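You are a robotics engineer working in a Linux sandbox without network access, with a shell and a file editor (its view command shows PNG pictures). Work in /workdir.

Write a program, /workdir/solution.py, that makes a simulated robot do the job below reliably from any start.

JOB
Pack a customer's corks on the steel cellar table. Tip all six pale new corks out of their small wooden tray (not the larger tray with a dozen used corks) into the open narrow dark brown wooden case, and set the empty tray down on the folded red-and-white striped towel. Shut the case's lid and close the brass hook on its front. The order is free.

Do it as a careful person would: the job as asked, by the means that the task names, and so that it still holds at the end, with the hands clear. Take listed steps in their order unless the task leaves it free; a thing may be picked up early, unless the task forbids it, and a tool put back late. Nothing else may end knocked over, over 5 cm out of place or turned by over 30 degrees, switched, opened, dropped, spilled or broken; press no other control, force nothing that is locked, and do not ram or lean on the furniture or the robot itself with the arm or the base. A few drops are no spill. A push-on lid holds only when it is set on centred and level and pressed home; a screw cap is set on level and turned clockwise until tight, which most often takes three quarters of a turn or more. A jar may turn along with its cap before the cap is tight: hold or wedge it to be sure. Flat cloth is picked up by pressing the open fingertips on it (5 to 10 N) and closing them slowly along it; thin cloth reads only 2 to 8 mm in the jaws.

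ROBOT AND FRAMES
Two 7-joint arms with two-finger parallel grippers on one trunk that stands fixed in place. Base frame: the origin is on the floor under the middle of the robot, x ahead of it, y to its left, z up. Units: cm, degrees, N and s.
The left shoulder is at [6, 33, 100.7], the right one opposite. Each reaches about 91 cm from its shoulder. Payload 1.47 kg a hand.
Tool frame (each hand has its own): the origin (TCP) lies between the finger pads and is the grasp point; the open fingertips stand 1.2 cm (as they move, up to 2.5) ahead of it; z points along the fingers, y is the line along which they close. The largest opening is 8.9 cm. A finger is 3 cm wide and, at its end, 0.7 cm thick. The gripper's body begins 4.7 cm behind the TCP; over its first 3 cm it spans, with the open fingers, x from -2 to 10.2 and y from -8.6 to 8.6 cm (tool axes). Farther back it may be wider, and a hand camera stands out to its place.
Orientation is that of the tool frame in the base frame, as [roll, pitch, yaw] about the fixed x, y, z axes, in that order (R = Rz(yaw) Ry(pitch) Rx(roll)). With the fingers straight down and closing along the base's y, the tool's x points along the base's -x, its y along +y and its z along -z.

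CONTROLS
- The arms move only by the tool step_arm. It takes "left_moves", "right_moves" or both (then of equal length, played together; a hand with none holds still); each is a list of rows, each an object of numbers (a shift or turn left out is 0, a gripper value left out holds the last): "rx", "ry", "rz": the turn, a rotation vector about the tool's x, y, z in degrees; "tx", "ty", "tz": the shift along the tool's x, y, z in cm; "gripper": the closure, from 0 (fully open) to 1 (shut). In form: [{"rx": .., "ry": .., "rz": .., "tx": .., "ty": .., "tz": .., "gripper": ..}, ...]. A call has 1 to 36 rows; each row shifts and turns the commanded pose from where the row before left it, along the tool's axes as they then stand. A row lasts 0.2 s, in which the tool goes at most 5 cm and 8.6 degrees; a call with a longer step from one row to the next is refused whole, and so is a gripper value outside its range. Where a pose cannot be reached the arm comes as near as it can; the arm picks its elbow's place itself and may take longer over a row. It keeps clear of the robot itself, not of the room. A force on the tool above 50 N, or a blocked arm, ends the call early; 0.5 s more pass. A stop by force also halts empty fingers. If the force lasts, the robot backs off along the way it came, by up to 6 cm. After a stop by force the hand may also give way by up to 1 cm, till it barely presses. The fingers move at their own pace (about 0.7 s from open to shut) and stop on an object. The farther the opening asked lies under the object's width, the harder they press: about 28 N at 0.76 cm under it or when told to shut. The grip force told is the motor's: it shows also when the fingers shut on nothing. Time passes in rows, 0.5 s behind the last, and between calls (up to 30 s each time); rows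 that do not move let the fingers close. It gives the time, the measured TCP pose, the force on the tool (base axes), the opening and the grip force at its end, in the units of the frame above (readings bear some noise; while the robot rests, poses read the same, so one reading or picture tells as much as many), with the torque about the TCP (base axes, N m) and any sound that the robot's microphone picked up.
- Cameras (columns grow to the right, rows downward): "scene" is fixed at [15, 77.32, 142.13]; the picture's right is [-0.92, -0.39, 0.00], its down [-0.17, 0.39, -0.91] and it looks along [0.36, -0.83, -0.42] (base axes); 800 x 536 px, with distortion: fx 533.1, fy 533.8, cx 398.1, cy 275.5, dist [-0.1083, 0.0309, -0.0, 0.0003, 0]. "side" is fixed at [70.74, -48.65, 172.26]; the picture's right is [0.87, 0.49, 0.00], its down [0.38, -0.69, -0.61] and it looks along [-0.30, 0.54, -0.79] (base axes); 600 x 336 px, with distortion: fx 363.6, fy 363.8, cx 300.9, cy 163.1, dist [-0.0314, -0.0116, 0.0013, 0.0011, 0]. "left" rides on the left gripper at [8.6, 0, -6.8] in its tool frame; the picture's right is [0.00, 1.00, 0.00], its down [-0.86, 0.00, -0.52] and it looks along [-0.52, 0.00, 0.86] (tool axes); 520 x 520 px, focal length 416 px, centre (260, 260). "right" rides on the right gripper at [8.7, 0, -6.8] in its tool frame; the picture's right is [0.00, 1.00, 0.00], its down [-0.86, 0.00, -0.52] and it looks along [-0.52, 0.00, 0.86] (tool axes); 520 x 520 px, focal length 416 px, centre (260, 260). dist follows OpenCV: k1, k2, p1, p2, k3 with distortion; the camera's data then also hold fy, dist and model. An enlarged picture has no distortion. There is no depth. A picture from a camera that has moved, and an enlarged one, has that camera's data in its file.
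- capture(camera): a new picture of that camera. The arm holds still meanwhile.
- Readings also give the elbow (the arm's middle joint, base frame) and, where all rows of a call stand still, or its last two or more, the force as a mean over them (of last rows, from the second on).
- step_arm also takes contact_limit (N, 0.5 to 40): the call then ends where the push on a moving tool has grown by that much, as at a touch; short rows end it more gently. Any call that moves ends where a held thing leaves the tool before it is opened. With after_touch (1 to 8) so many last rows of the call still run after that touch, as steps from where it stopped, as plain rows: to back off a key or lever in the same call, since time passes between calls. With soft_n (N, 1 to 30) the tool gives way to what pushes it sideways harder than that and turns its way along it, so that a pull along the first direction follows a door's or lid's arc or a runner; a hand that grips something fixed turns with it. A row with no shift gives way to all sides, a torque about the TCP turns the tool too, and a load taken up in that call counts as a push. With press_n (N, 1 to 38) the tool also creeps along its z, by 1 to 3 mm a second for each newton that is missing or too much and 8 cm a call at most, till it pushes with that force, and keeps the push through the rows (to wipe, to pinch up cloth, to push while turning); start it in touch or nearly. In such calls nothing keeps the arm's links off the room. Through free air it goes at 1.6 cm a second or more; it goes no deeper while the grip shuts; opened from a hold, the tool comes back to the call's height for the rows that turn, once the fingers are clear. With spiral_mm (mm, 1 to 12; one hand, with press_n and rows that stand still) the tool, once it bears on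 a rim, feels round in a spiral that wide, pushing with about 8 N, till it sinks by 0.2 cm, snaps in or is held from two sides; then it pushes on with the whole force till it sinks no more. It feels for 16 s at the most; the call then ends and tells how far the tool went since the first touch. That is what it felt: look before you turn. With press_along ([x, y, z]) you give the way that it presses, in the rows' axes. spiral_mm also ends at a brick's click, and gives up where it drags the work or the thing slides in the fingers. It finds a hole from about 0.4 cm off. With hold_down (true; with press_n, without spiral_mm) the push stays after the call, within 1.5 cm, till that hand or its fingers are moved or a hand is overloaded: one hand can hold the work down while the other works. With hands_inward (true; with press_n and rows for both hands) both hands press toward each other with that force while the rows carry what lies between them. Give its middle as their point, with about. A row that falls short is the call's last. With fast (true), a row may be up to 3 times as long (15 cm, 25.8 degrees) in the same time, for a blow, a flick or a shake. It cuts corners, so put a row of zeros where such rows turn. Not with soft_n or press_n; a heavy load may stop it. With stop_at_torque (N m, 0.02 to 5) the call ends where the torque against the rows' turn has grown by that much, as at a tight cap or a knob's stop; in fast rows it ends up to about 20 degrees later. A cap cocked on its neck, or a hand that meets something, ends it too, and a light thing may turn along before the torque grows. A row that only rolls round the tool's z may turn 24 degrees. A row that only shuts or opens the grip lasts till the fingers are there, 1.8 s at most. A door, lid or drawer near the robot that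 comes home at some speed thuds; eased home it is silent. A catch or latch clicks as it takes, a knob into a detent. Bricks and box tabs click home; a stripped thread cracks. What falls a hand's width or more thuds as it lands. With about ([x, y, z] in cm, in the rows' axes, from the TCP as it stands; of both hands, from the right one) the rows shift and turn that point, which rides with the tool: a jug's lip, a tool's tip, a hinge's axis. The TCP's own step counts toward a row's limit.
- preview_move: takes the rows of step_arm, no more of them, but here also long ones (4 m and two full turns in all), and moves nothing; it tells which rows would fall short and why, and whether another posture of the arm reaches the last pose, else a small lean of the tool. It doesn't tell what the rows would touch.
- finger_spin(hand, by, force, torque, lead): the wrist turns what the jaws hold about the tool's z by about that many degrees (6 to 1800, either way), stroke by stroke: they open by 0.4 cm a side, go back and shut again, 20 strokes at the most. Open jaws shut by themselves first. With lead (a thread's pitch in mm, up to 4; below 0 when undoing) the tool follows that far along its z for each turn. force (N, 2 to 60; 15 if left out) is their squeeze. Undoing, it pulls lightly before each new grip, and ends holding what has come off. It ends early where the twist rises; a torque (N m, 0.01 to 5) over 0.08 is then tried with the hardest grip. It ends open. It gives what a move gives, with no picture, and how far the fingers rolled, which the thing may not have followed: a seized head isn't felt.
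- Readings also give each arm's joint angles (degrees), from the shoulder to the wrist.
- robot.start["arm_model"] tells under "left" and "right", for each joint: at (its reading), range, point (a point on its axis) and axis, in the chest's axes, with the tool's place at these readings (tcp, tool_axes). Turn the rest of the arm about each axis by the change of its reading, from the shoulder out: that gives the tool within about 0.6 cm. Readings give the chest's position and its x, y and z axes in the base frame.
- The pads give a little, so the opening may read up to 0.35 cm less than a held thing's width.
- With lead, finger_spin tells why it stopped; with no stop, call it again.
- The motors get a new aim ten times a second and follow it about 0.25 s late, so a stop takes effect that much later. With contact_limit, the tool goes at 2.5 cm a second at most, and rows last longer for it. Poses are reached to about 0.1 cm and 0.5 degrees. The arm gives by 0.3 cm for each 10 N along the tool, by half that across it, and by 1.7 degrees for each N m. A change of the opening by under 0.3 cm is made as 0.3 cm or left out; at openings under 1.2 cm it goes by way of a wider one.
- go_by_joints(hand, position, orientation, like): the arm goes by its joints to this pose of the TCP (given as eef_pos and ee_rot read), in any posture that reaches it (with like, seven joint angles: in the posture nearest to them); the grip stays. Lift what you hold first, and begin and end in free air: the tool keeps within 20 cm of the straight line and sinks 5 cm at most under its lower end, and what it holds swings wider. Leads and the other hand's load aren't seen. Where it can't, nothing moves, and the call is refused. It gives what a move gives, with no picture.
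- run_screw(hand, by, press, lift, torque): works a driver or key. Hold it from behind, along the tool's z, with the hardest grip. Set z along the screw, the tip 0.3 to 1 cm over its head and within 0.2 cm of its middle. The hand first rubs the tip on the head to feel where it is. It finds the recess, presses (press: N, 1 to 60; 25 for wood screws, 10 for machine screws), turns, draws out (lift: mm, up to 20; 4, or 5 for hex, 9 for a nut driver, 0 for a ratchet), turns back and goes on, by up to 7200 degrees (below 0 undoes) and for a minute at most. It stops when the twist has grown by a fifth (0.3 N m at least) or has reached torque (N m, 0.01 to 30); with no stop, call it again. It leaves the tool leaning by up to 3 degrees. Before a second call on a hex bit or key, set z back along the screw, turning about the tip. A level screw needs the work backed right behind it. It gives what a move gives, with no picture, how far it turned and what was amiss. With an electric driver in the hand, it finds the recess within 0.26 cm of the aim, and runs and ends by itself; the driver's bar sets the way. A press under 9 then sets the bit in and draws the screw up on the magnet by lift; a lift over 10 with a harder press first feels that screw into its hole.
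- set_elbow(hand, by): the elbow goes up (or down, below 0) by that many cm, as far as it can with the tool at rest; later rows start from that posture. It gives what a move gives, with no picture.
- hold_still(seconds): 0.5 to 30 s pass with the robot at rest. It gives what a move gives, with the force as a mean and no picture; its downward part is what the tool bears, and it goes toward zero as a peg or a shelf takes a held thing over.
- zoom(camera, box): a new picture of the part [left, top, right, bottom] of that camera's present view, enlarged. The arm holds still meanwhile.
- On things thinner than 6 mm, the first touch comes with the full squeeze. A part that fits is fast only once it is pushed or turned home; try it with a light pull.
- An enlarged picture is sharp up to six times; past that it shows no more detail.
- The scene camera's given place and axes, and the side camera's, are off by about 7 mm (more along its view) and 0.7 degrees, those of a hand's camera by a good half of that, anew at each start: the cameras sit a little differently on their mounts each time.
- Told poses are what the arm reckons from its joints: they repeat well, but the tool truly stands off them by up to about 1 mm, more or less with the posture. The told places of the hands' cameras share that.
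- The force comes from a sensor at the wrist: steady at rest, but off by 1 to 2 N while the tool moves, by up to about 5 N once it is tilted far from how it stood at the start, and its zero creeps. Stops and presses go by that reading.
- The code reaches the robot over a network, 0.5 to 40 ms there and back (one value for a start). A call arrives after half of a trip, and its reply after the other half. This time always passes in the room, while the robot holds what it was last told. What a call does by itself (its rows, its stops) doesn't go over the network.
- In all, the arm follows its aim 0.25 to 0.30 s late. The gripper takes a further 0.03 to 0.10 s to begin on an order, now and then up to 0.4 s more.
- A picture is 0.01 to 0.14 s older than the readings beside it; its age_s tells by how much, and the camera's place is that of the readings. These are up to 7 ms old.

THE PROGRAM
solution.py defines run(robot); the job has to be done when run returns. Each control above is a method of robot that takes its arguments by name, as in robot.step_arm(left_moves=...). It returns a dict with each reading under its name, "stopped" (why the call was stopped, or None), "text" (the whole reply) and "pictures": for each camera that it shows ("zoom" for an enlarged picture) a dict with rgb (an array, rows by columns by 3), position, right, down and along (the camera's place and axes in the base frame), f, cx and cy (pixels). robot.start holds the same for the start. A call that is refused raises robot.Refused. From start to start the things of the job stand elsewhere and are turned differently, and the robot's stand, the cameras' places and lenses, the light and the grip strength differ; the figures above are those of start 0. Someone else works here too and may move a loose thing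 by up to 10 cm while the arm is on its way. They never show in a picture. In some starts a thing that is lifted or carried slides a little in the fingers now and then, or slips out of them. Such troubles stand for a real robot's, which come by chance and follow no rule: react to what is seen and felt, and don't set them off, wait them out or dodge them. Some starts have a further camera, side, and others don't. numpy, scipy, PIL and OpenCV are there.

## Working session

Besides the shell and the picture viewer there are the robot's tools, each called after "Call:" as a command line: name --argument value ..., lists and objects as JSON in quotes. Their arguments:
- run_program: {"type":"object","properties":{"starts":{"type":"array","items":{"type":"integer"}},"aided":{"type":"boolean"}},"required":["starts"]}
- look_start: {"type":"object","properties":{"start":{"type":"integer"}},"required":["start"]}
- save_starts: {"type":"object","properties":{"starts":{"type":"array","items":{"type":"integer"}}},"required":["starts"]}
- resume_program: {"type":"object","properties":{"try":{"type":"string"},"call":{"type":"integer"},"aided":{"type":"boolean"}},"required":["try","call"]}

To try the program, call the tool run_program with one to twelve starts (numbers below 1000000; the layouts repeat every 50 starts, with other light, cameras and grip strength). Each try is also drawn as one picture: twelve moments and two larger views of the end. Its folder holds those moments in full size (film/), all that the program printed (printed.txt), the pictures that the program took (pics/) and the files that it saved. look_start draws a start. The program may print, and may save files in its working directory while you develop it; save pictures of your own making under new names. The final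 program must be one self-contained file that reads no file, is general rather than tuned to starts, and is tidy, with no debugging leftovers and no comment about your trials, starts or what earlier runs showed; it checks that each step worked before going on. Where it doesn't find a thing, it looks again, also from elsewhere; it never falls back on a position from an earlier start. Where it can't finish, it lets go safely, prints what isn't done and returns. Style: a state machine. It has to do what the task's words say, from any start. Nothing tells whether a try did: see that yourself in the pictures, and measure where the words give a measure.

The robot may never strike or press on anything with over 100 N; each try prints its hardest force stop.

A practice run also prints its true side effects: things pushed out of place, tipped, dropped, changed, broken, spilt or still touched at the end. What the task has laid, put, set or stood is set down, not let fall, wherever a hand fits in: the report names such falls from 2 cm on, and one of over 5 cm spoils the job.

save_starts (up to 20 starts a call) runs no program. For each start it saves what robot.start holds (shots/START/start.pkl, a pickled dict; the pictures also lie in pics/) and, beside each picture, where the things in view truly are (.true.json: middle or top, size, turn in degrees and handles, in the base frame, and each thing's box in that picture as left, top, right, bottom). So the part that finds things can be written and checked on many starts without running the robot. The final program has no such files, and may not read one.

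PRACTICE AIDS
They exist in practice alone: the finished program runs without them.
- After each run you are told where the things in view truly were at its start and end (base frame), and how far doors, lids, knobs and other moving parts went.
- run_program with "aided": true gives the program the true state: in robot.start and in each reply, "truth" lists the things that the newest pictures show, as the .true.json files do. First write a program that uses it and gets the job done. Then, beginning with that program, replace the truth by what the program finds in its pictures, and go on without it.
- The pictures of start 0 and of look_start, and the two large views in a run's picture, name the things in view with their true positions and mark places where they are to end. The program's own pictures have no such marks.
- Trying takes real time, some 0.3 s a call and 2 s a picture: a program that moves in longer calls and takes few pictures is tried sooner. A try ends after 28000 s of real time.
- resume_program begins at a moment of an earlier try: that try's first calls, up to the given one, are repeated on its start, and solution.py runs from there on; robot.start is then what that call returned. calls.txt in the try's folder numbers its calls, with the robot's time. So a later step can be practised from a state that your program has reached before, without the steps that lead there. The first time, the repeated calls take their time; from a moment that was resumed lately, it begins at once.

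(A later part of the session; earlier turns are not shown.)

```bash
cd /workdir; cat > summ.py <<'E'
import pickle,json,glob,sys,os
for i in range(50):
    if not os.path.exists(f'shots/{i}'): continue
    s=pickle.load(open(f'shots/{i}/start.pkl','rb'))
    T={}
    for f in glob.glob(f'shots/{i}/pics/*.true.json'):
        for t in json.load(open(f))['things']:
            T.setdefault(t['name'],t)
    o=f"{i:2d} {'S' if 'side' in s['pictures'] else '-'} "
    for n,t in T.items():
        if n in('new cork',): continue
        if 'now' in t: o+=f" {n[-4:]}={t['now']}";continue
        o+=f" {n[-5:]} {t['centre']} {t.get('yaw')}"
    print(o)
E
python3 summ.py
cat > mont.py <<'E'
import sys,cv2,numpy as np
def mont(files,cols,scale,out):
    ims=[cv2.imread(f) for f in files]
    ims=[cv2.resize(i,None,fx=scale,fy=scale,interpolation=cv2.INTER_AREA if scale<1 else cv2.INTER_CUBIC) for i in ims]
    h=max(i.shape[0] for i in ims);w=max(i.shape[1] for i in ims)
    rows=(len(ims)+cols-1)//cols
    M=np.zeros((rows*h,cols*w,3),np.uint8)
    for k,i in enumerate(ims):
        r,c=divmod(k,cols);M[r*h:r*h+i.shape[0],c*w:c*w+i.shape[1]]=i
        cv2.putText(M,files[k].replace('pics/','').replace('.png','')[-26:],(c*w+3,r*h+14),cv2.FONT_HERSHEY_SIMPLEX,0.45,(0,255,0),1)
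    cv2.imwrite(out,M)
if __name__=='__main__':
    mont(sys.argv[4:],int(sys.argv[1]),float(sys.argv[2]),sys.argv[3])
E
mkdir -p v; python3 mont.py 3 0.7 v/a.png shots/{1,2,3,4,5,6,7,8,9}/pics/000_scene.png;python3 mont.py 4 0.8 v/b.png shots/{1,2,3,4,5,6,7,8,9,10,11,12}/pics/000_right.png
```

```text
 0 S   tray [49.1, -19.2, 89.1] 6.0  case [54.7, 3.0, 91.7] -90.0 towel [61.2, 27.4, 88.8] -89.0  lid=105.0 hook=70.0
 1 S   tray [65.3, -29.3, 89.1] -6.0  case [52.9, -2.0, 91.7] -90.0 towel [52.9, 20.0, 88.8] 90.0  lid=105.0 hook=70.0 g jug [49.4, -42.9, 95.2] -90.0
 2 S   tray [65.3, -27.1, 89.1] 102.0  case [53.4, -2.0, 91.7] -90.0 towel [53.4, 20.0, 88.8] 90.0  lid=105.0 hook=70.0 g jug [49.9, -43.0, 95.2] -90.0
 3 S   tray [64.8, -32.0, 89.1] 7.0  case [59.0, -8.5, 91.7] -90.0 towel [55.2, 16.5, 88.8] -108.0  lid=105.0 hook=70.0
 4 S   tray [59.2, -30.5, 89.1] 90.0  case [63.4, -7.0, 91.7] -90.0 towel [63.4, 15.0, 88.8] 90.0  lid=105.0 hook=70.0
 5 S   tray [56.0, -24.2, 89.1] 169.0  case [58.8, -2.0, 91.7] -90.0 towel [64.0, 22.2, 88.8] -178.0  lid=105.0 hook=70.0
 6 S   tray [51.4, -25.0, 89.1] 86.0  case [52.1, -2.0, 91.7] -90.0 towel [61.1, 22.2, 88.8] -79.0  lid=105.0 hook=70.0 g jug [48.6, -43.0, 95.2] -90.0
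 7 S   tray [63.6, -19.8, 89.1] 174.0  case [71.3, 3.0, 91.7] -90.0 towel [71.3, 25.0, 88.8] 90.0  lid=105.0 hook=70.0
 8 S   tray [59.8, -35.7, 89.1] -2.0  case [45.4, -7.0, 91.7] -90.0 towel [45.4, 15.0, 88.8] 90.0  lid=105.0 hook=70.0 g jug [41.9, -47.9, 95.2] -90.0
 9 S   tray [63.9, -29.0, 89.1] 180.0  case [63.9, -7.0, 91.7] -90.0 towel [61.4, 17.1, 88.8] 96.0  lid=105.0 hook=70.0
10 S   tray [62.2, -24.0, 89.1] -180.0  case [62.2, -2.0, 91.7] -90.0 towel [62.2, 20.0, 88.8] 90.0  lid=105.0 hook=70.0
11 S   tray [50.8, -24.0, 89.1] -180.0  case [50.8, -2.0, 91.7] -90.0 towel [50.8, 20.0, 88.8] 90.0  lid=105.0 hook=70.0 g jug [47.3, -42.9, 95.2] -90.0
12 S   tray [63.5, -19.0, 89.1] 180.0  case [63.5, 3.0, 91.7] -90.0 towel [63.5, 25.0, 88.8] 90.0  lid=105.0 hook=70.0
13 S   tray [61.4, -23.1, 89.1] -4.0  case [70.3, -2.0, 91.7] -90.0 towel [70.3, 20.0, 88.8] 90.0  lid=105.0 hook=70.0
14 S   tray [58.4, -17.8, 89.1] -179.0  case [62.6, 3.0, 91.7] -90.0 towel [62.6, 25.0, 88.8] 90.0  lid=105.0 hook=70.0
15 S   tray [53.4, -24.0, 89.1] -180.0  case [53.4, -2.0, 91.7] -90.0 towel [53.4, 20.0, 88.8] 90.0  lid=105.0 hook=70.0 g jug [49.9, -42.9, 95.2] -90.0
16 S   tray [57.7, -23.5, 89.1] -89.0  case [64.0, -0.2, 91.7] -90.0 towel [57.3, 25.9, 88.8] 134.0  lid=105.0 hook=70.0 g jug [60.5, -41.1, 95.2] -90.0
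17 S   tray [57.7, -22.7, 89.1] -72.0  case [45.3, 3.0, 91.7] -90.0 towel [45.3, 25.0, 88.8] 90.0  lid=105.0 hook=70.0
18 S   tray [46.5, -24.0, 89.1] -180.0  case [46.5, -2.0, 91.7] -90.0 towel [48.1, 22.3, 88.8] -3.0  lid=105.0 hook=70.0
19 S   tray [45.8, -24.0, 89.1] -180.0  case [45.8, -2.0, 91.7] -90.0 towel [54.4, 22.6, 88.8] -114.0  lid=105.0 hook=70.0 g jug [42.3, -42.9, 95.2] -90.0
20 S   tray [55.1, -19.0, 89.1] -180.0  case [55.1, 3.0, 91.7] -90.0 towel [55.1, 25.0, 88.8] 90.0  lid=105.0 hook=70.0 g jug [51.6, -37.9, 95.2] -90.0
21 S   tray [55.2, -29.8, 89.1] 11.0  case [57.9, -7.0, 91.7] -90.0 towel [57.9, 15.0, 88.8] 90.0  lid=105.0 hook=70.0
22 S   tray [56.6, -24.0, 89.1] 180.0  case [56.6, -2.0, 91.7] -90.0 towel [56.6, 20.0, 88.8] 90.0  lid=105.0 hook=70.0 g jug [53.1, -43.0, 95.2] -90.0
23 S   tray [55.5, -19.0, 89.1] -9.0  case [49.8, 3.0, 91.7] -90.0 towel [56.8, 27.2, 88.8] 63.0  lid=105.0 hook=70.0 g jug [46.3, -37.9, 95.2] -90.0
24 S   tray [42.8, -28.7, 89.1] 91.0  case [51.1, -7.0, 91.7] -90.0 towel [51.1, 15.0, 88.8] 90.0  lid=105.0 hook=70.0
25 S   tray [53.2, -24.0, 89.1] -180.0  case [53.2, -2.0, 91.7] -90.0 towel [53.2, 20.0, 88.8] 90.0  lid=105.0 hook=70.0 g jug [49.7, -42.9, 95.2] -90.0
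26 S   tray [57.8, -23.5, 89.1] 0.0  case [66.6, -2.0, 91.7] -90.0 towel [66.6, 20.0, 88.8] 90.0  lid=105.0 hook=70.0
27 S   tray [54.0, -29.0, 89.1] -180.0  case [54.0, -7.0, 91.7] -90.0 towel [54.0, 15.0, 88.8] 90.0  lid=105.0 hook=70.0 g jug [50.5, -47.9, 95.2] -90.0
28 S   tray [59.0, -33.8, 89.1] -180.0  case [50.8, -12.2, 91.7] -80.0 towel [63.0, 14.3, 88.8] 94.0  lid=105.0 hook=70.0
29 S   tray [64.7, -20.4, 89.1] -170.0  case [65.8, 3.0, 91.7] -90.0 towel [61.5, 27.3, 88.8] 107.0  lid=105.0 hook=70.0
```

View /workdir/v/a.png

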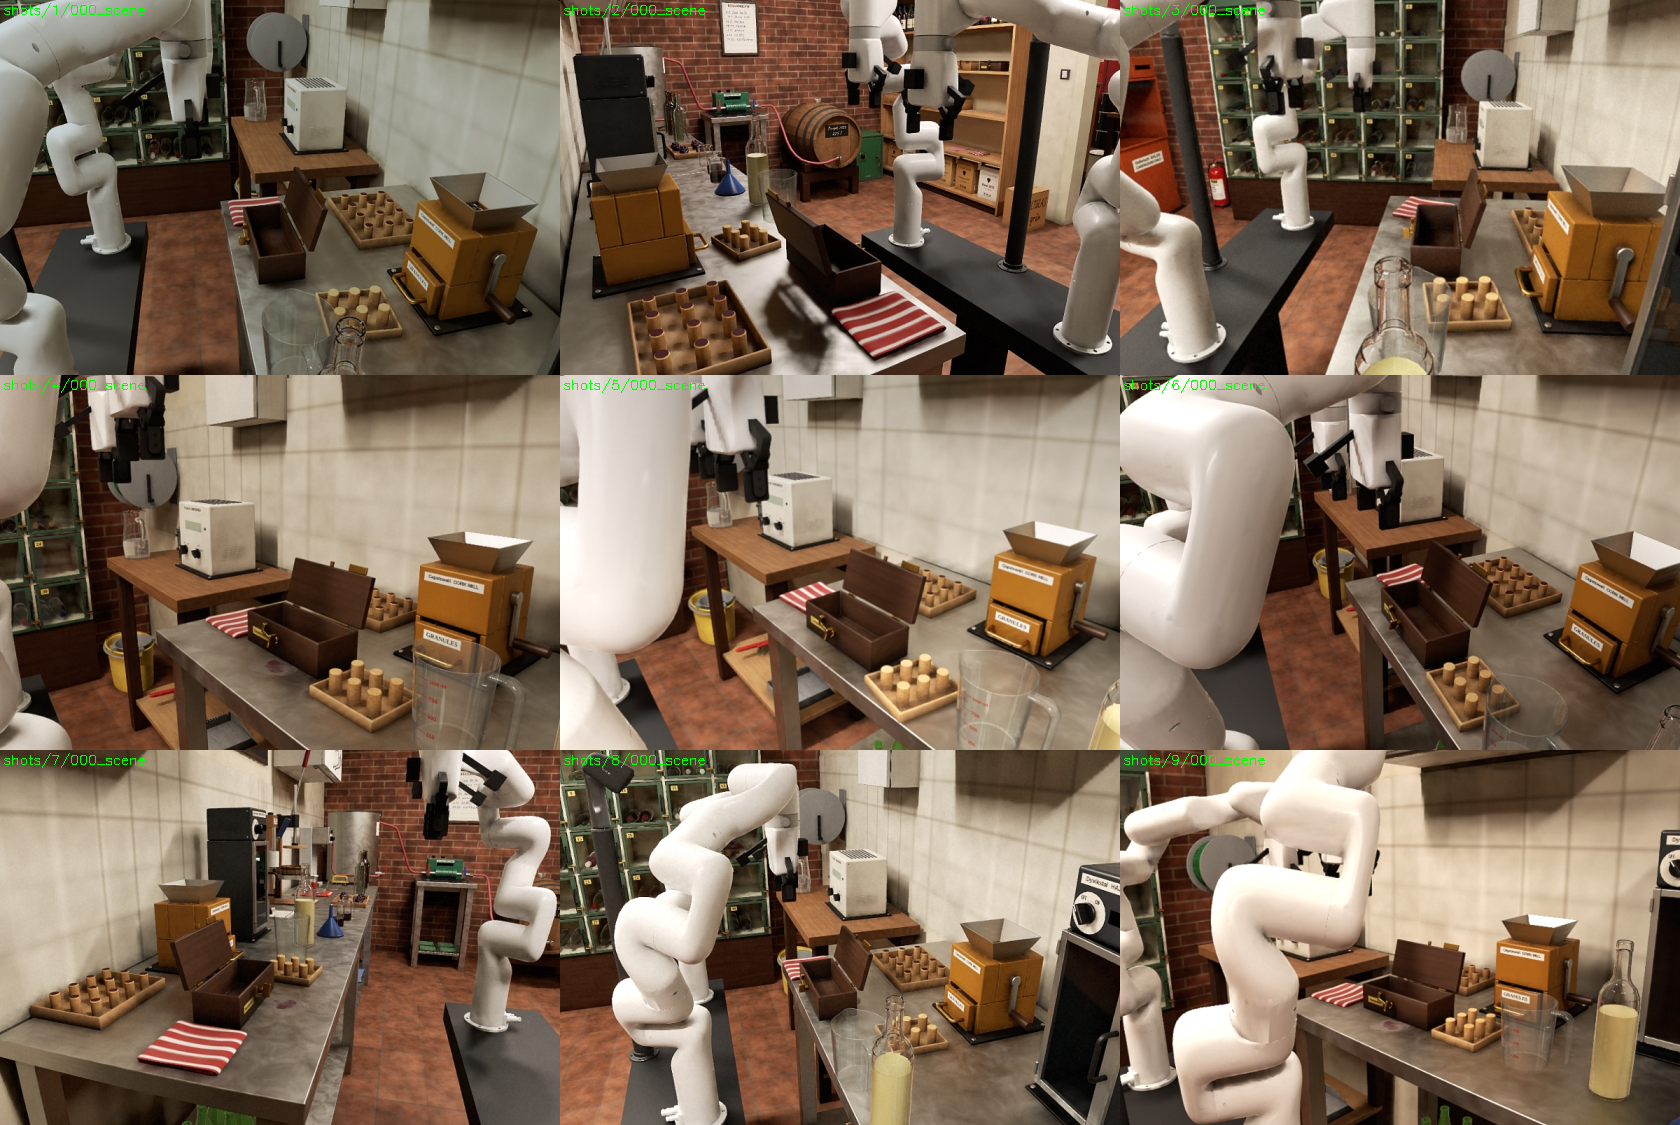

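View /workdir/v/b.png

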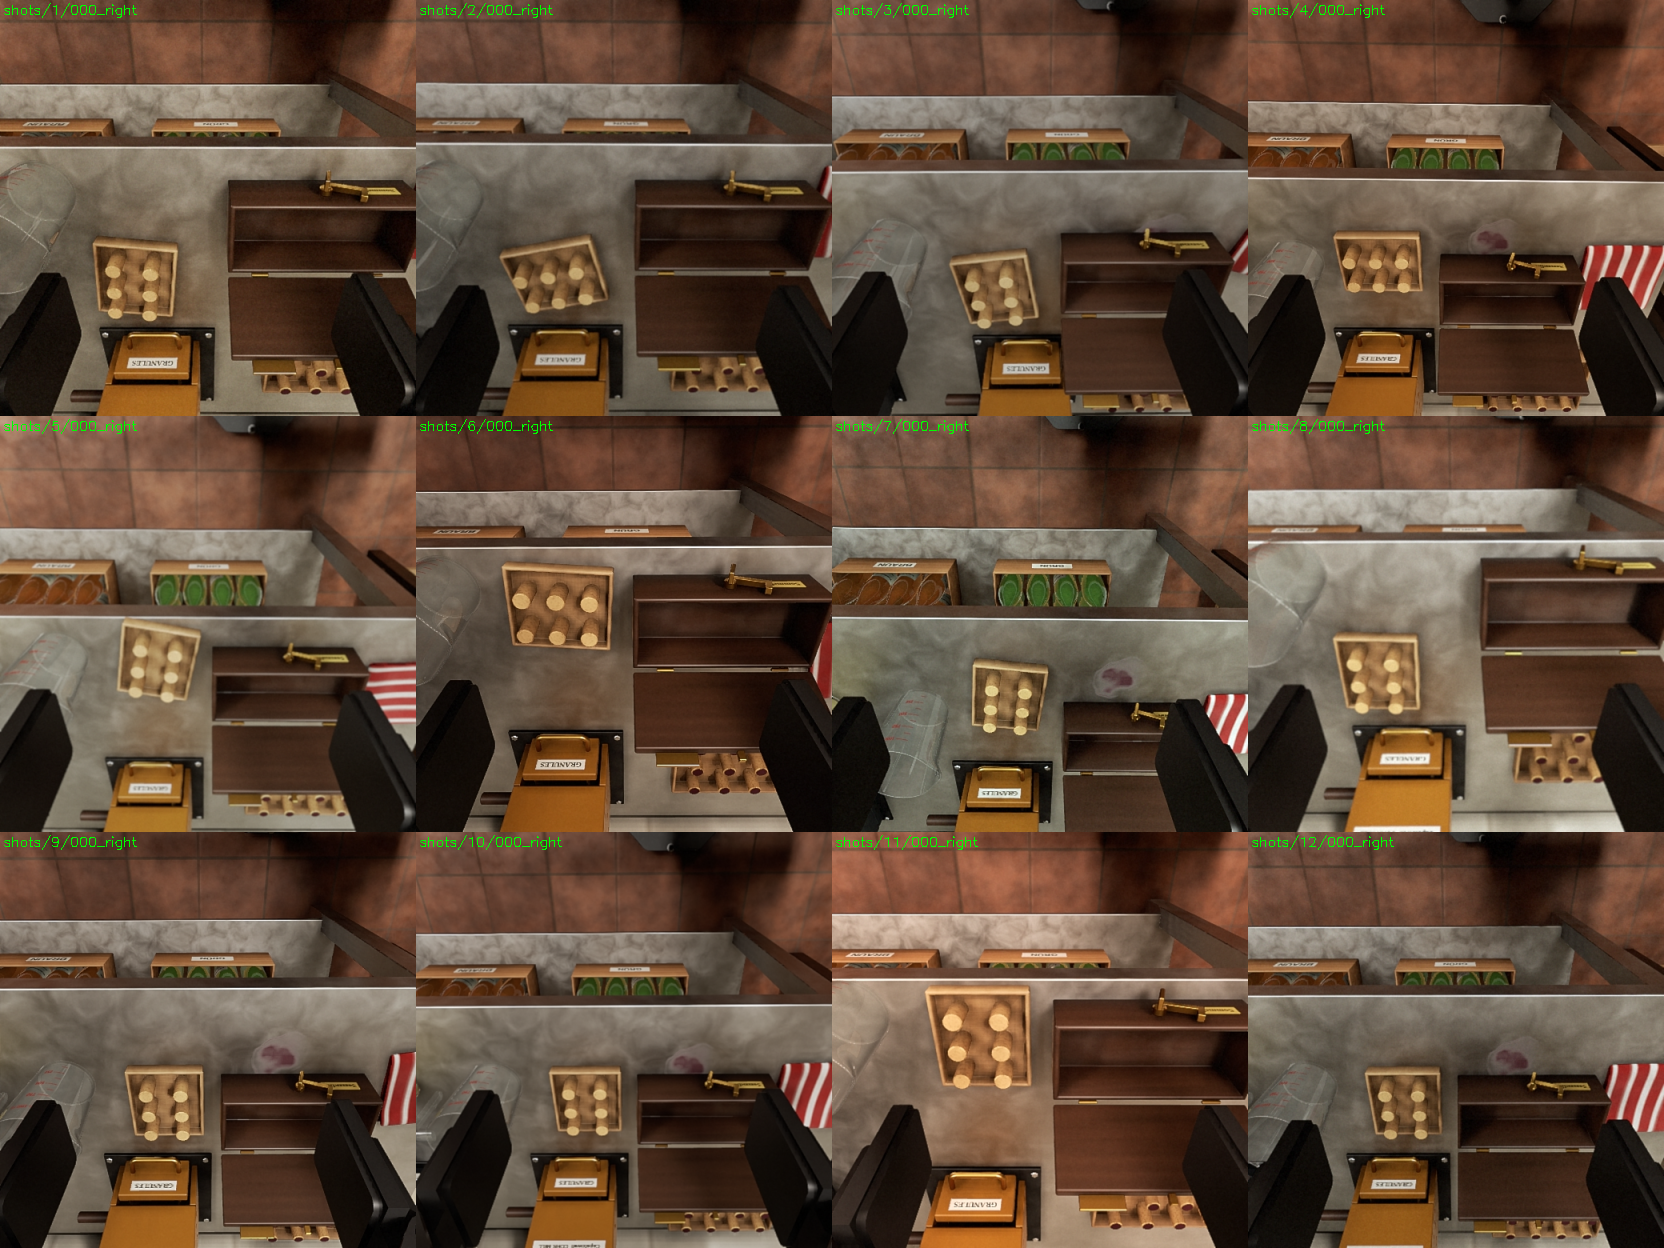

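```bash
cd /workdir; cat > base.py <<'E'
import numpy as np, cv2
from scipy.spatial.transform import Rotation as Rot
def rpy(a): return Rot.from_euler('xyz',a,degrees=True).as_matrix()
def rv(v): return Rot.from_rotvec(np.radians(v)).as_matrix()
def Rx(a): return rv([a,0,0])
def Ry(a): return rv([0,a,0])
def Rz(a): return rv([0,0,a])
OUT=rpy([180,0,0])   # fingers down, camera on the far side
INN=rpy([180,0,180])
class Bot:
    def __init__(s,robot):
        s.r=robot; s.last=robot.start
        s.cmd={h:s.pose(h) for h in('left','right')}
    def pose(s,h): return np.array(s.last[h+'_eef_pos']),rpy(s.last[h+'_ee_rot'])
    def rows(s,h,poses,step=4.5,turn=8,start=None):
        p,R=start or s.cmd[h]; out=[]
        for P,Q in poses:
            P=np.array(P,float); w=Rot.from_matrix(R.T@Q).as_rotvec(degrees=True)
            n=max(1,int(np.ceil(max(np.linalg.norm(P-p)/step,np.linalg.norm(w)/turn))))
            d=(P-p)/n
            for i in range(n):
                t=R.T@d; out.append(dict(tx=t[0],ty=t[1],tz=t[2],rx=w[0]/n,ry=w[1]/n,rz=w[2]/n)); R=R@rv(w/n)
            p,R=P,Q
        return [{k:float(v) for k,v in r.items()} for r in out]
    def move(s,h,*poses,step=4.5,turn=8,grip=None,**kw):
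        rows=s.rows(h,poses,step,turn,s.pose(h))
        if grip is not None: rows[0]['gripper']=grip
        for i in range(0,len(rows),36):
            s.last=s.r.step_arm(**{h+'_moves':rows[i:i+36]},**kw)
            if s.last['stopped']: print('STOP',s.last['stopped']);break
        p,R=s.pose(h)
        print(h,'at',p,'err',np.round(p-poses[-1][0],2),round(np.degrees(Rot.from_matrix(R.T@poses[-1][1]).magnitude()),1),'q',s.last[h+'_joint angles'],'F',s.last[h+'_force'],'t',s.last['t'])
        return s.last
    def grip(s,h,g):
        s.last=s.r.step_arm(**{h+'_moves':[dict(gripper=g)]}); print('width',s.last[h+'_width'],s.last[h+'_gripper_force']); return s.last
    def joints(s,h,p,R,like=None):
        kw=dict(like=list(like)) if like is not None else {}
        s.last=s.r.go_by_joints(hand=h,position=[float(x) for x in p],orientation=[float(x) for x in Rot.from_matrix(R).as_euler('xyz',degrees=True)],**kw)
        print(h,'joints',s.last[h+'_eef_pos'],s.last[h+'_joint angles'],s.last['t']); return s.last
def truth(rep,name):
    return [t for t in rep['truth'] if t['name']==name]
E
cat > explore.py <<'E'
def run(robot):
    b=Bot(robot)
    print(robot.start.keys())
    print(robot.start.get('truth'))
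    # camera inside, looking at the hook from the front
    r=b.move('right',([36,-25,122],INN))
    print(r['text']); print(r.keys(), r['pictures'].keys())
    r=b.move('left',([37,6,112],INN@Ry(0)),([40,4,103],Ry(-15)@INN))
    r=robot.capture(camera='left'); print(r['text'])
    robot.zoom(camera='left',box=[170,170,350,350])
    robot.zoom(camera='left',box=[130,260,390,520])
    r=b.move('left',([40,16,103],Rz(-40)@Ry(-15)@INN))
    r=robot.capture(camera='left')
    robot.zoom(camera='left',box=[130,130,390,390])
    r=b.move('left',([37,20,120],INN))
    r=b.move('right',([46,-19,108],INN))
    r=robot.capture(camera='right')
    r=b.move('right',([40,-19,120],INN))
    r=b.joints('right',[49,-19,112],Ry(-25)@OUT)
    r=robot.capture(camera='right')
    r=robot.capture(camera='scene')
    r=b.move('right',([49,0,115],Ry(-45)@OUT))
    r=robot.capture(camera='right')
    robot.zoom(camera='right',box=[130,0,390,260])
    r=b.grip('right',1)
    r=robot.capture(camera='right')
    r=robot.capture(camera='scene')
    robot.zoom(camera='scene',box=[270,120,470,320])
    r=robot.capture(camera='left')
E
cat base.py explore.py > solution.py
```

```text
(no output)
```

Call:
run_program --starts '[0]' --aided true

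```text
start 0: the program ran to its end; ended at 16 s after 23 calls; force stops 0; side effects: none; picture: runs/003_start0/film.png
truly, at the start (base frame, cm): cork tray middle [49.1, -19.2, 89.1], turned 6.0 degrees; presentation case middle [54.7, 3.0, 91.7], turned -90.0 degrees; new cork middle [44.9, -22.4, 90.8], turned -44.0 degrees; new cork middle [49.4, -22.0, 90.8], turned 9.0 degrees; new cork middle [53.9, -21.5, 90.8], turned 62.0 degrees; new cork middle [44.3, -16.9, 90.8], turned -9.0 degrees; new cork middle [48.8, -16.4, 90.8], turned 87.0 degrees; new cork middle [53.3, -16.0, 90.8], turned -140.0 degrees; folded tea towel middle [61.2, 27.4, 88.8], turned -89.0 degrees; sommelier case lid middle [62.7, 2.9, 100.9], turned to 105.0 degrees (shut 0.0, open 105.0); sommelier case hook middle [48.2, 4.6, 92.6], turned to 70.0 degrees (shut 0.0, open 70.0)
truly, at the end (base frame, cm): cork tray middle [49.1, -19.2, 89.1], turned 6.0 degrees; presentation case middle [54.7, 3.0, 91.7], turned -90.0 degrees; new cork middle [44.9, -22.4, 90.8], turned -44.0 degrees; new cork middle [49.4, -22.0, 90.8], turned 9.0 degrees; new cork middle [53.9, -21.5, 90.8], turned 62.0 degrees; new cork middle [44.3, -16.9, 90.8], turned -9.0 degrees; new cork middle [48.8, -16.4, 90.8], turned 87.0 degrees; new cork middle [53.3, -16.0, 90.8], turned -140.0 degrees; folded tea towel middle [61.2, 27.4, 88.8], turned -89.0 degrees; sommelier case lid middle [62.7, 2.9, 100.9], turned to 105.0 degrees (shut 0.0, open 105.0); sommelier case hook middle [48.2, 4.6, 92.6], turned to 70.0 degrees (shut 0.0, open 70.0); used cork middle [81.2, 3.0, 90.8], turned -48.0 degrees; used cork middle [81.2, 9.0, 90.8], turned -95.0 degrees; measuring jug middle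 [51.2, -38.0, 95.2], turned -90.0 degrees; used cork middle [81.2, 15.0, 90.8], turned -171.0 degrees
truly, parts that move: sommelier case lid turns from 0 (shut) to 105 (open) degrees: 105 at the start, 105 to 105 on the way, 105 at the end; sommelier case hook turns from 0 (shut) to 70 (open) degrees: 70 at the start, 70 to 70 on the way, 70 at the end; cork mill front roller turns from 0 (shut) to 360 (open) degrees: 0 at the start, 0 to 0 on the way, 0 at the end; cork mill drawer slides from 0 (shut) to 120 (open) mm: 0 at the start, 0 to 0 on the way, 0 at the end; cork mill rear roller turns from 0 (shut) to 360 (open) degrees: 0 at the start, 0 to 0 on the way, 0 at the end
.0], 'pivot': [60.4, 3.0, 95.5], 'now': 105.0, 'shut_open': [0.0, 105.0]}, {'name': 'sommelier case hook', 'centre': [48.2, 4.6, 92.6], 'handles': [[47.2, 3.0, 92.5]], 'moves': 'turns', 'axis': [-1.0, 0.0, 0.0], 'pivot': [49.2, 3.0, 92.5], 'now': 70.0, 'shut_open': [0.0, 70.0]}]
right at [ 35.93 -24.94 121.99] err [-0.07  0.06 -0.01] 0.2 q [44.2, -26.1, -18.5, 97.5, -8.2, 107.4, -155.0] F [-0.4, 0.4, 0.3] t 1.4
t: 1.4
left_eef_pos: [35.62, 16.23, 121.6]
left_ee_rot: [-180.0, 0.0, 180.0]
left_force: [0.2, -0.1, 0.0]
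left_moment: [0.02, 0.03, 0.0]
left_width: 8.88
left_gripper_force: 0.0
left_joint angles: [57.2, -20.9, -19.3, 94.4, -7.0, 105.3, -142.8]
left_elbow: [4.29, 38.8, 129.8]
right_eef_pos: [35.93, -24.94, 121.99]
right_ee_rot: [179.9, -0.2, 180.0]
right_force: [-0.4, 0.4, 0.3]
right_moment: [-0.05, -0.07, -0.01]
right_width: 8.88
right_gripper_force: 0.1
right_joint angles: [44.2, -26.1, -18.5, 97.5, -8.2, 107.4, -155.0]
right_elbow: [1.11, -40.1, 129.19]
right joints allow a turn about the tool's z of: [360.0, -90.0]
chest position: [0.0, 0.01, 100.68]
chest axes: [[1.0, 0.0, 0.0001], [0.0, 1.0, -0.0001], [-0.0001, 0.0001, 1.0]]
dict_keys(['stopped', 'text', 't', 'left_eef_pos', 'left_ee_rot', 'left_force', 'left_moment', 'left_width', 'left_gripper_force', 'left_joint angles', 'left_elbow', 'right_eef_pos', 'right_ee_rot', 'right_force', 'right_moment', 'right_width', 'right_gripper_force', 'right_joint angles', 'right_elbow', "right joints allow a turn about the tool's z of", 'chest position', 'chest axes', 'truth', 'pictures']) dict_keys([])
left at [ 39.95   3.95 102.98] err [-0.05 -0.05 -0.02] 0.3 q [57.8, -14.6, -11.4, 124.7, -15.6, 60.1, -127.0] F [0.3, 0.1, -0.2] t 3.3
taken
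left at [ 39.95  16.02 102.98] err [-0.05  0.02 -0.02] 0.3 q [66.1, -38.4, -33.7, 138.9, -22.1, 60.2, -175.6] F [0.0, -0.2, 0.0] t 5.0
left at [ 37.06  19.99 119.98] err [ 0.06 -0.01 -0.02] 0.3 q [61.9, -24.9, -26.3, 98.8, -11.1, 103.7, -144.7] F [0.4, -0.2, -0.1] t 6.8
right at [ 46.08 -19.05 108.07] err [ 0.08 -0.05  0.07] 0.1 q [44.8, -11.4, -22.8, 109.4, -4.5, 81.3, -156.9] F [0.2, -1.0, 0.2] t 8.3
right at [ 39.92 -18.97 119.9 ] err [-0.08  0.03 -0.1 ] 0.3 q [45.7, -17.3, -17.5, 95.0, -5.3, 101.1, -152.2] F [-0.3, -0.4, -0.1] t 9.5
right joints [49.0, -18.97, 111.94] [-52.7, -46.6, 50.9, 120.5, 38.9, 68.1, -11.3] 13.0
right at [ 48.94  -0.15 115.13] err [-0.06 -0.15  0.13] 0.2 q [-51.1, -61.7, 63.7, 112.6, 48.2, 55.5, 7.4] F [0.9, -1.5, 0.5] t 14.6
width 0.0 22.5
```

```bash
cd /workdir; ls runs/003_start0 runs/003_start0/pics; cat runs/003_start0/calls.txt | cut -c1-150 | head -30; python3 - <<'E'
import cv2,glob
for f in sorted(glob.glob('runs/003_start0/pics/*.png')): print(f,cv2.imread(f).shape)
E
```

```text
runs/003_start0:
calls.txt
film
film.png
pics
printed.txt
solution.py

runs/003_start0/pics:
000_left.json
000_left.png
000_right.json
000_right.png
000_scene.json
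000_scene.png
000_side.json
000_side.png
003_left.json
003_left.png
004_zoom.json
004_zoom.png
005_zoom.json
005_zoom.png
007_left.json
007_left.png
008_zoom.json
008_zoom.png
012_right.json
012_right.png
016_right.json
016_right.png
017_scene.json
017_scene.png
019_right.json
019_right.png
020_zoom.json
020_zoom.png
022_right.json
022_right.png
023_scene.json
023_scene.png
024_zoom.json
024_zoom.png
025_left.json
025_left.png
1 1.4 s step_arm
2 3.3 s step_arm
3 3.4 s capture
4 3.4 s zoom
5 3.4 s zoom
6 5.0 s step_arm
7 5.0 s capture
8 5.0 s zoom
9 6.8 s step_arm
10 8.3 s step_arm
11 8.3 s capture
12 9.5 s step_arm
13 13.0 s go_by_joints
14 13.0 s capture
15 13.0 s capture
16 14.6 s step_arm
17 14.6 s capture
18 14.7 s zoom
19 16.0 s step_arm
20 16.0 s capture
21 16.1 s capture
22 16.1 s zoom
23 16.1 s capture
runs/003_start0/pics/000_left.png (520, 520, 3)
runs/003_start0/pics/000_right.png (520, 520, 3)
runs/003_start0/pics/000_scene.png (536, 800, 3)
runs/003_start0/pics/000_side.png (336, 600, 3)
runs/003_start0/pics/003_left.png (520, 520, 3)
runs/003_start0/pics/004_zoom.png (520, 520, 3)
runs/003_start0/pics/005_zoom.png (520, 520, 3)
runs/003_start0/pics/007_left.png (520, 520, 3)
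runs/003_start0/pics/008_zoom.png (520, 520, 3)
runs/003_start0/pics/012_right.png (520, 520, 3)
runs/003_start0/pics/016_right.png (520, 520, 3)
runs/003_start0/pics/017_scene.png (536, 800, 3)
runs/003_start0/pics/019_right.png (520, 520, 3)
runs/003_start0/pics/020_zoom.png (520, 520, 3)
runs/003_start0/pics/022_right.png (520, 520, 3)
runs/003_start0/pics/023_scene.png (536, 800, 3)
runs/003_start0/pics/024_zoom.png (538, 800, 3)
runs/003_start0/pics/025_left.png (520, 520, 3)
```

```bash
cd /workdir; P=runs/003_start0/pics; python3 mont.py 3 1 v/a.png $P/{003_left,004_zoom,007_left,008_zoom,012_right,016_right,019_right,020_zoom,022_right}.png; python3 mont.py 2 1 v/b.png $P/{023_scene,024_zoom}.png
```

```text
(no output)
```

View /workdir/v/a.png

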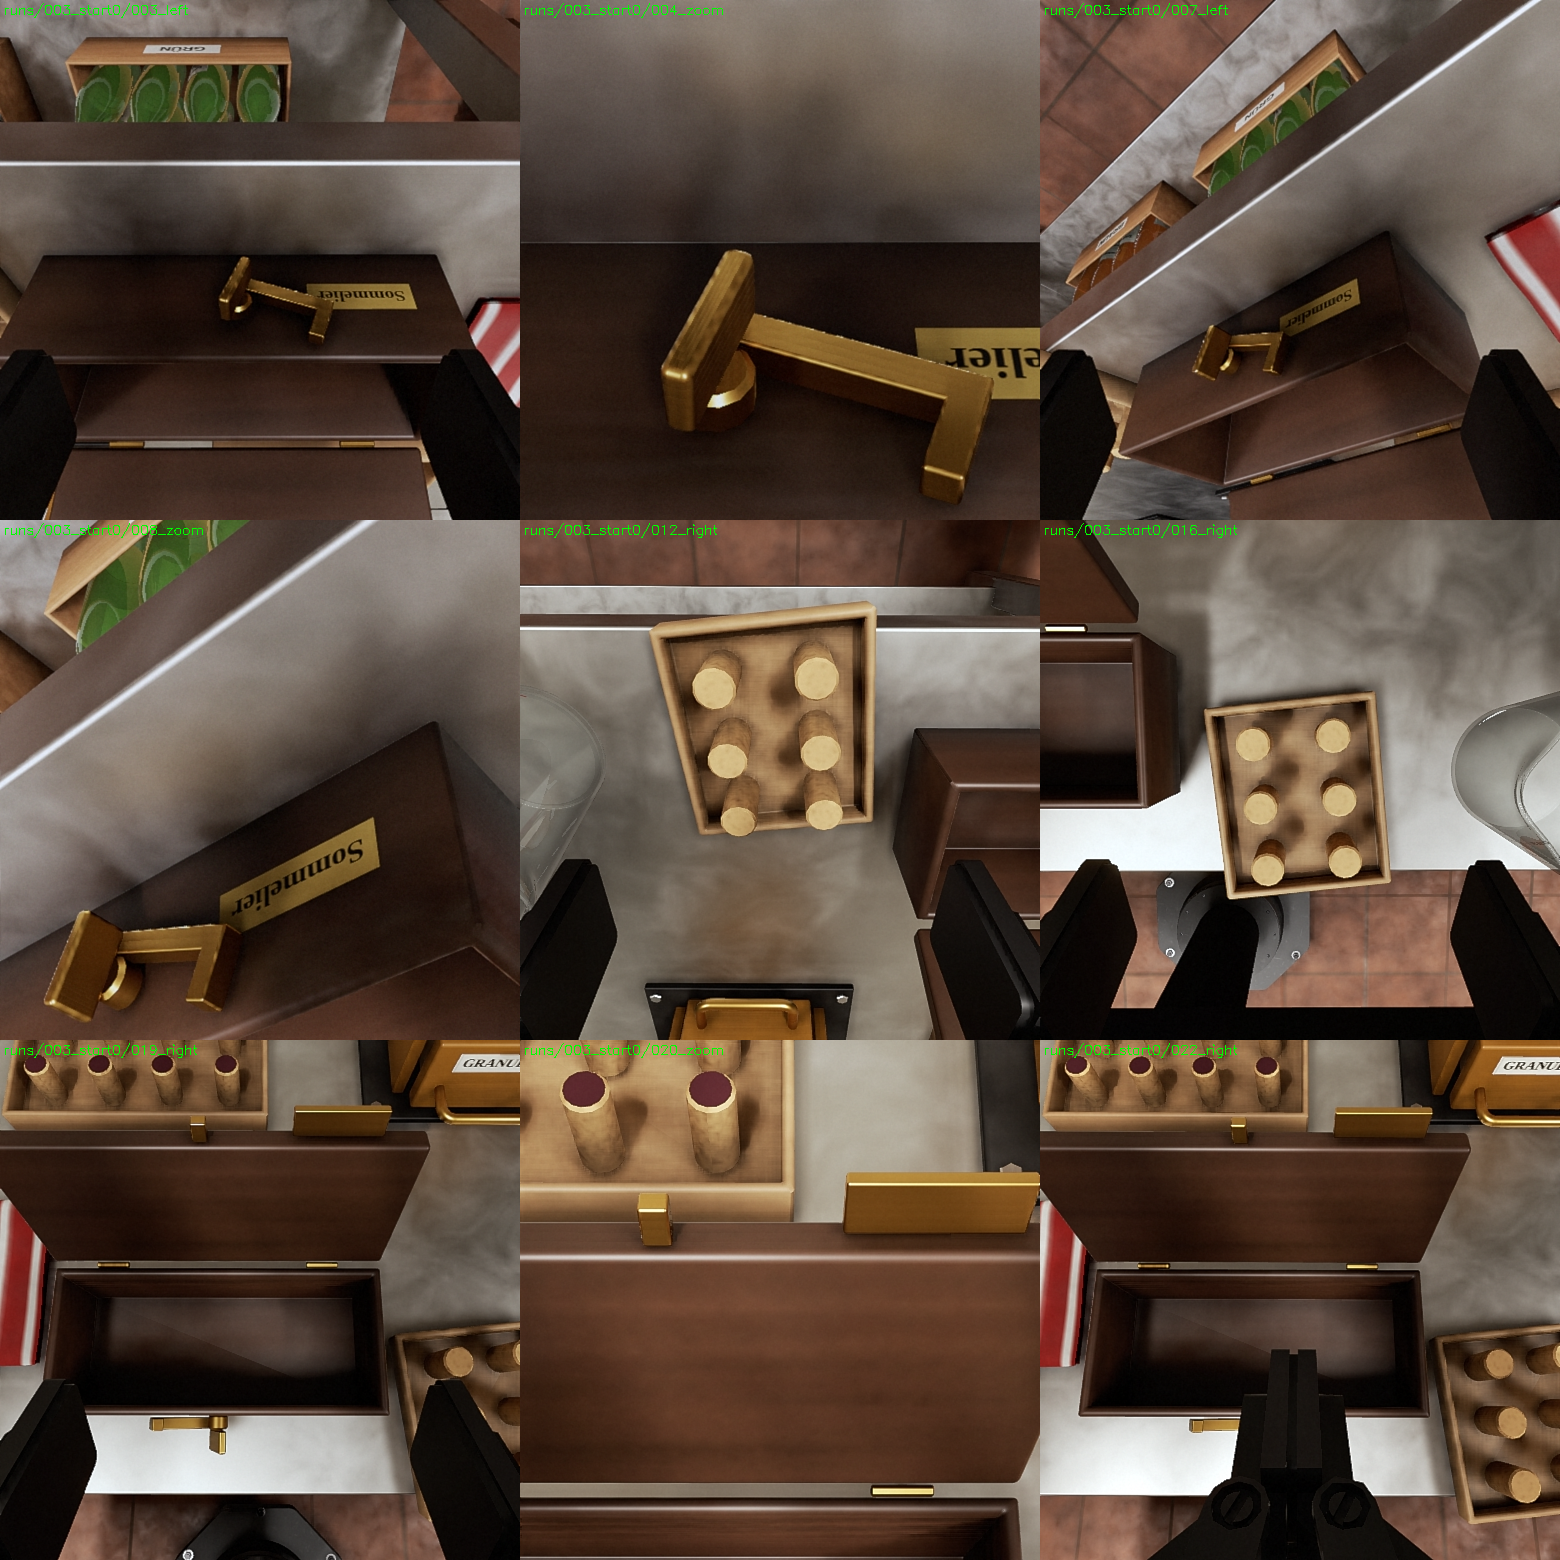

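View /workdir/v/b.png

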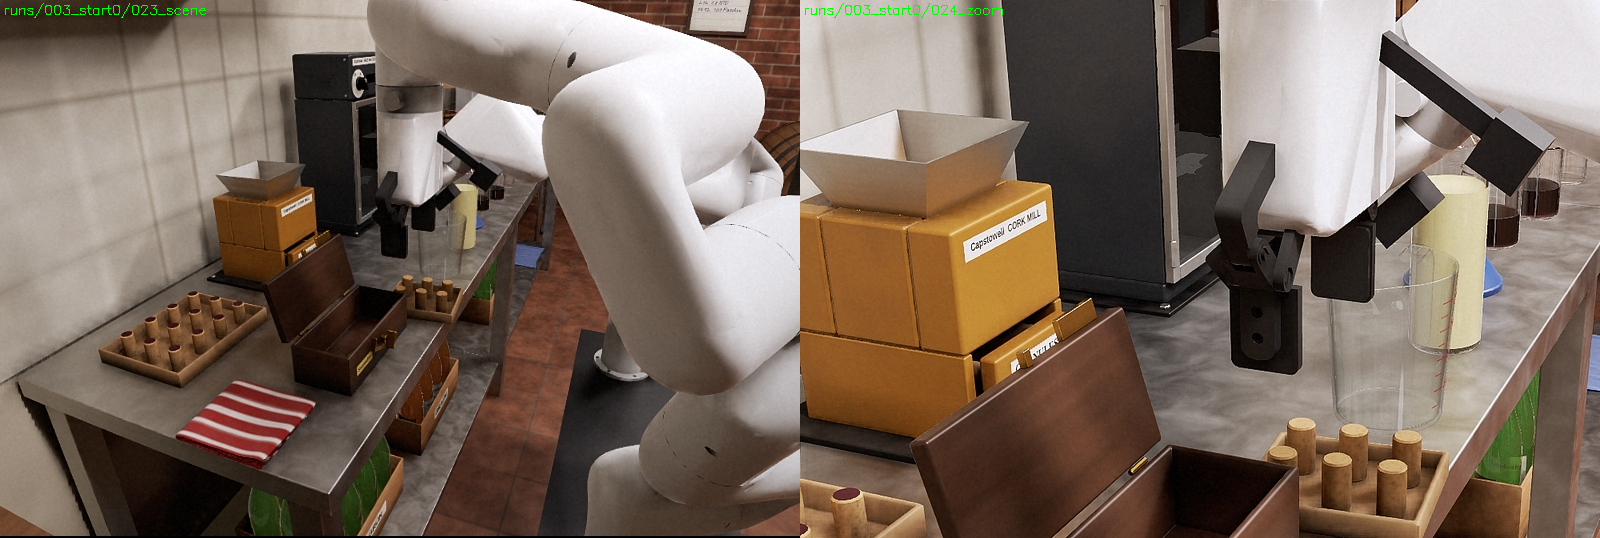

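```bash
cd /workdir; cat > explore.py <<'E'
def look(eye_dir,target,dist,up=(0,0,1)):
    """tool pose whose camera looks at target along eye_dir from dist"""
    a=np.array(eye_dir,float);a/=np.linalg.norm(a)
    r=np.cross(a,up);r/=np.linalg.norm(r);d=np.cross(a,r)
    C=np.array([[0,1,0],[-.856,0,-.517],[-.517,0,.856]]).T
    R=np.array([r,d,a]).T@C.T
    R=Rot.from_matrix(R).as_matrix()
    return np.array(target)-dist*a-R@[8.6,0,-6.8],R
def run(robot):
    b=Bot(robot)
    b.move('right',([36,-28,124],INN))
    # left looks sideways at the right gripper
    b.joints('right',[45,-12,118],OUT)
    p,R=look([0,-1,-0.001],[45,-12,123],36); print(p)
    b.move('left',([36,26,124],INN))
    b.joints('left',p,R)
    robot.capture(camera='left')
    b.move('right',([45,-12,118],Rz(90)@OUT))
    robot.capture(camera='left'); robot.capture(camera='right')
    for g in (0.5,0.75,1.0):
        b.grip('right',g)
        robot.capture(camera='left'); robot.capture(camera='right')
    robot.zoom(camera='left',box=[195,230,325,360])
    b.grip('right',0)
    b.move('right',([40,-30,122],Rz(0)@OUT))
    p,R=look([0,-1,-0.6],[47.5,4,93],30); print(p)
    b.move('left',(p,R))
    robot.capture(camera='left');robot.zoom(camera='left',box=[200,200,320,320])
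    p,R=look([0,-1,-0.3],[63,3,104],36); print(p)
    b.move('left',(p,R))
    robot.capture(camera='left');robot.zoom(camera='left',box=[180,160,340,320])
    p,R=look([1,-0.3,-0.5],[49,4,94],30); print(p)
    b.move('left',([45,25,112],Ry(-60)@OUT),(p,R))
    robot.capture(camera='left');robot.zoom(camera='left',box=[200,200,320,320])
E
cat base.py explore.py > solution.py
```

```text
(no output)
```

Call:
run_program --starts '[0]'

```text
start 0: the program crashed; ended at 7 s after 4 calls; force stops 0; side effects: none; picture: runs/004_start0/film.png
truly, at the start (base frame, cm): cork tray middle [49.1, -19.2, 89.1], turned 6.0 degrees; presentation case middle [54.7, 3.0, 91.7], turned -90.0 degrees; new cork middle [44.9, -22.4, 90.8], turned -44.0 degrees; new cork middle [49.4, -22.0, 90.8], turned 9.0 degrees; new cork middle [53.9, -21.5, 90.8], turned 62.0 degrees; new cork middle [44.3, -16.9, 90.8], turned -9.0 degrees; new cork middle [48.8, -16.4, 90.8], turned 87.0 degrees; new cork middle [53.3, -16.0, 90.8], turned -140.0 degrees; folded tea towel middle [61.2, 27.4, 88.8], turned -89.0 degrees; sommelier case lid middle [62.7, 2.9, 100.9], turned to 105.0 degrees (shut 0.0, open 105.0); sommelier case hook middle [48.2, 4.6, 92.6], turned to 70.0 degrees (shut 0.0, open 70.0)
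truly, at the end (base frame, cm): cork tray middle [49.1, -19.2, 89.1], turned 6.0 degrees; presentation case middle [54.7, 3.0, 91.7], turned -90.0 degrees; new cork middle [44.9, -22.4, 90.8], turned -44.0 degrees; new cork middle [49.4, -22.0, 90.8], turned 9.0 degrees; new cork middle [53.9, -21.5, 90.8], turned 62.0 degrees; new cork middle [44.3, -16.9, 90.8], turned -9.0 degrees; new cork middle [48.8, -16.4, 90.8], turned 87.0 degrees; new cork middle [53.3, -16.0, 90.8], turned -140.0 degrees; folded tea towel middle [61.2, 27.4, 88.8], turned -89.0 degrees; sommelier case lid middle [62.7, 2.9, 100.9], turned to 105.0 degrees (shut 0.0, open 105.0); sommelier case hook middle [48.2, 4.6, 92.6], turned to 70.0 degrees (shut 0.0, open 70.0); measuring jug middle [51.2, -38.0, 95.2], turned -90.0 degrees
truly, parts that move: sommelier case lid turns from 0 (shut) to 105 (open) degrees: 105 at the start, 105 to 105 on the way, 105 at the end; sommelier case hook turns from 0 (shut) to 70 (open) degrees: 70 at the start, 70 to 70 on the way, 70 at the end
right at [ 35.95 -27.99 124.  ] err [-0.05  0.01  0.  ] 0.3 q [43.7, -25.8, -21.0, 92.8, -9.4, 111.3, -158.9] F [-0.4, 0.3, 0.1] t 1.4
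right joints [45.01, -11.97, 117.99] [25.6, -2.7, 2.6, 84.7, 0.1, 98.0, 28.3] 5.8
[ 45.          13.73696142 119.17978311]
left at [ 35.98  25.96 124.05] err [-0.02 -0.04  0.05] 0.2 q [53.9, -26.4, -24.8, 92.3, -11.4, 111.4, -152.9] F [0.2, 0.1, -0.1] t 6.9
Traceback (most recent call last):
  File "solution.py", line 57, in run
    b.joints('left',p,R)
    ~~~~~~~~^^^^^^^^^^^^
  File "solution.py", line 38, in joints
    s.last=s.r.go_by_joints(hand=h,position=[float(x) for x in p],orientation=[float(x) for x in Rot.from_matrix(R).as_euler('xyz',degrees=True)],**kw)
           ~~~~~~~~~~~~~~~~^^^^^^^^^^^^^^^^^^^^^^^^^^^^^^^^^^^^^^^^^^^^^^^^^^^^^^^^^^^^^^^^^^^^^^^^^^^^^^^^^^^^^^^^^^^^^^^^^^^^^^^^^^^^^^^^^^^^^^^^^^^^
Refused: it found no way there; nothing moved
```

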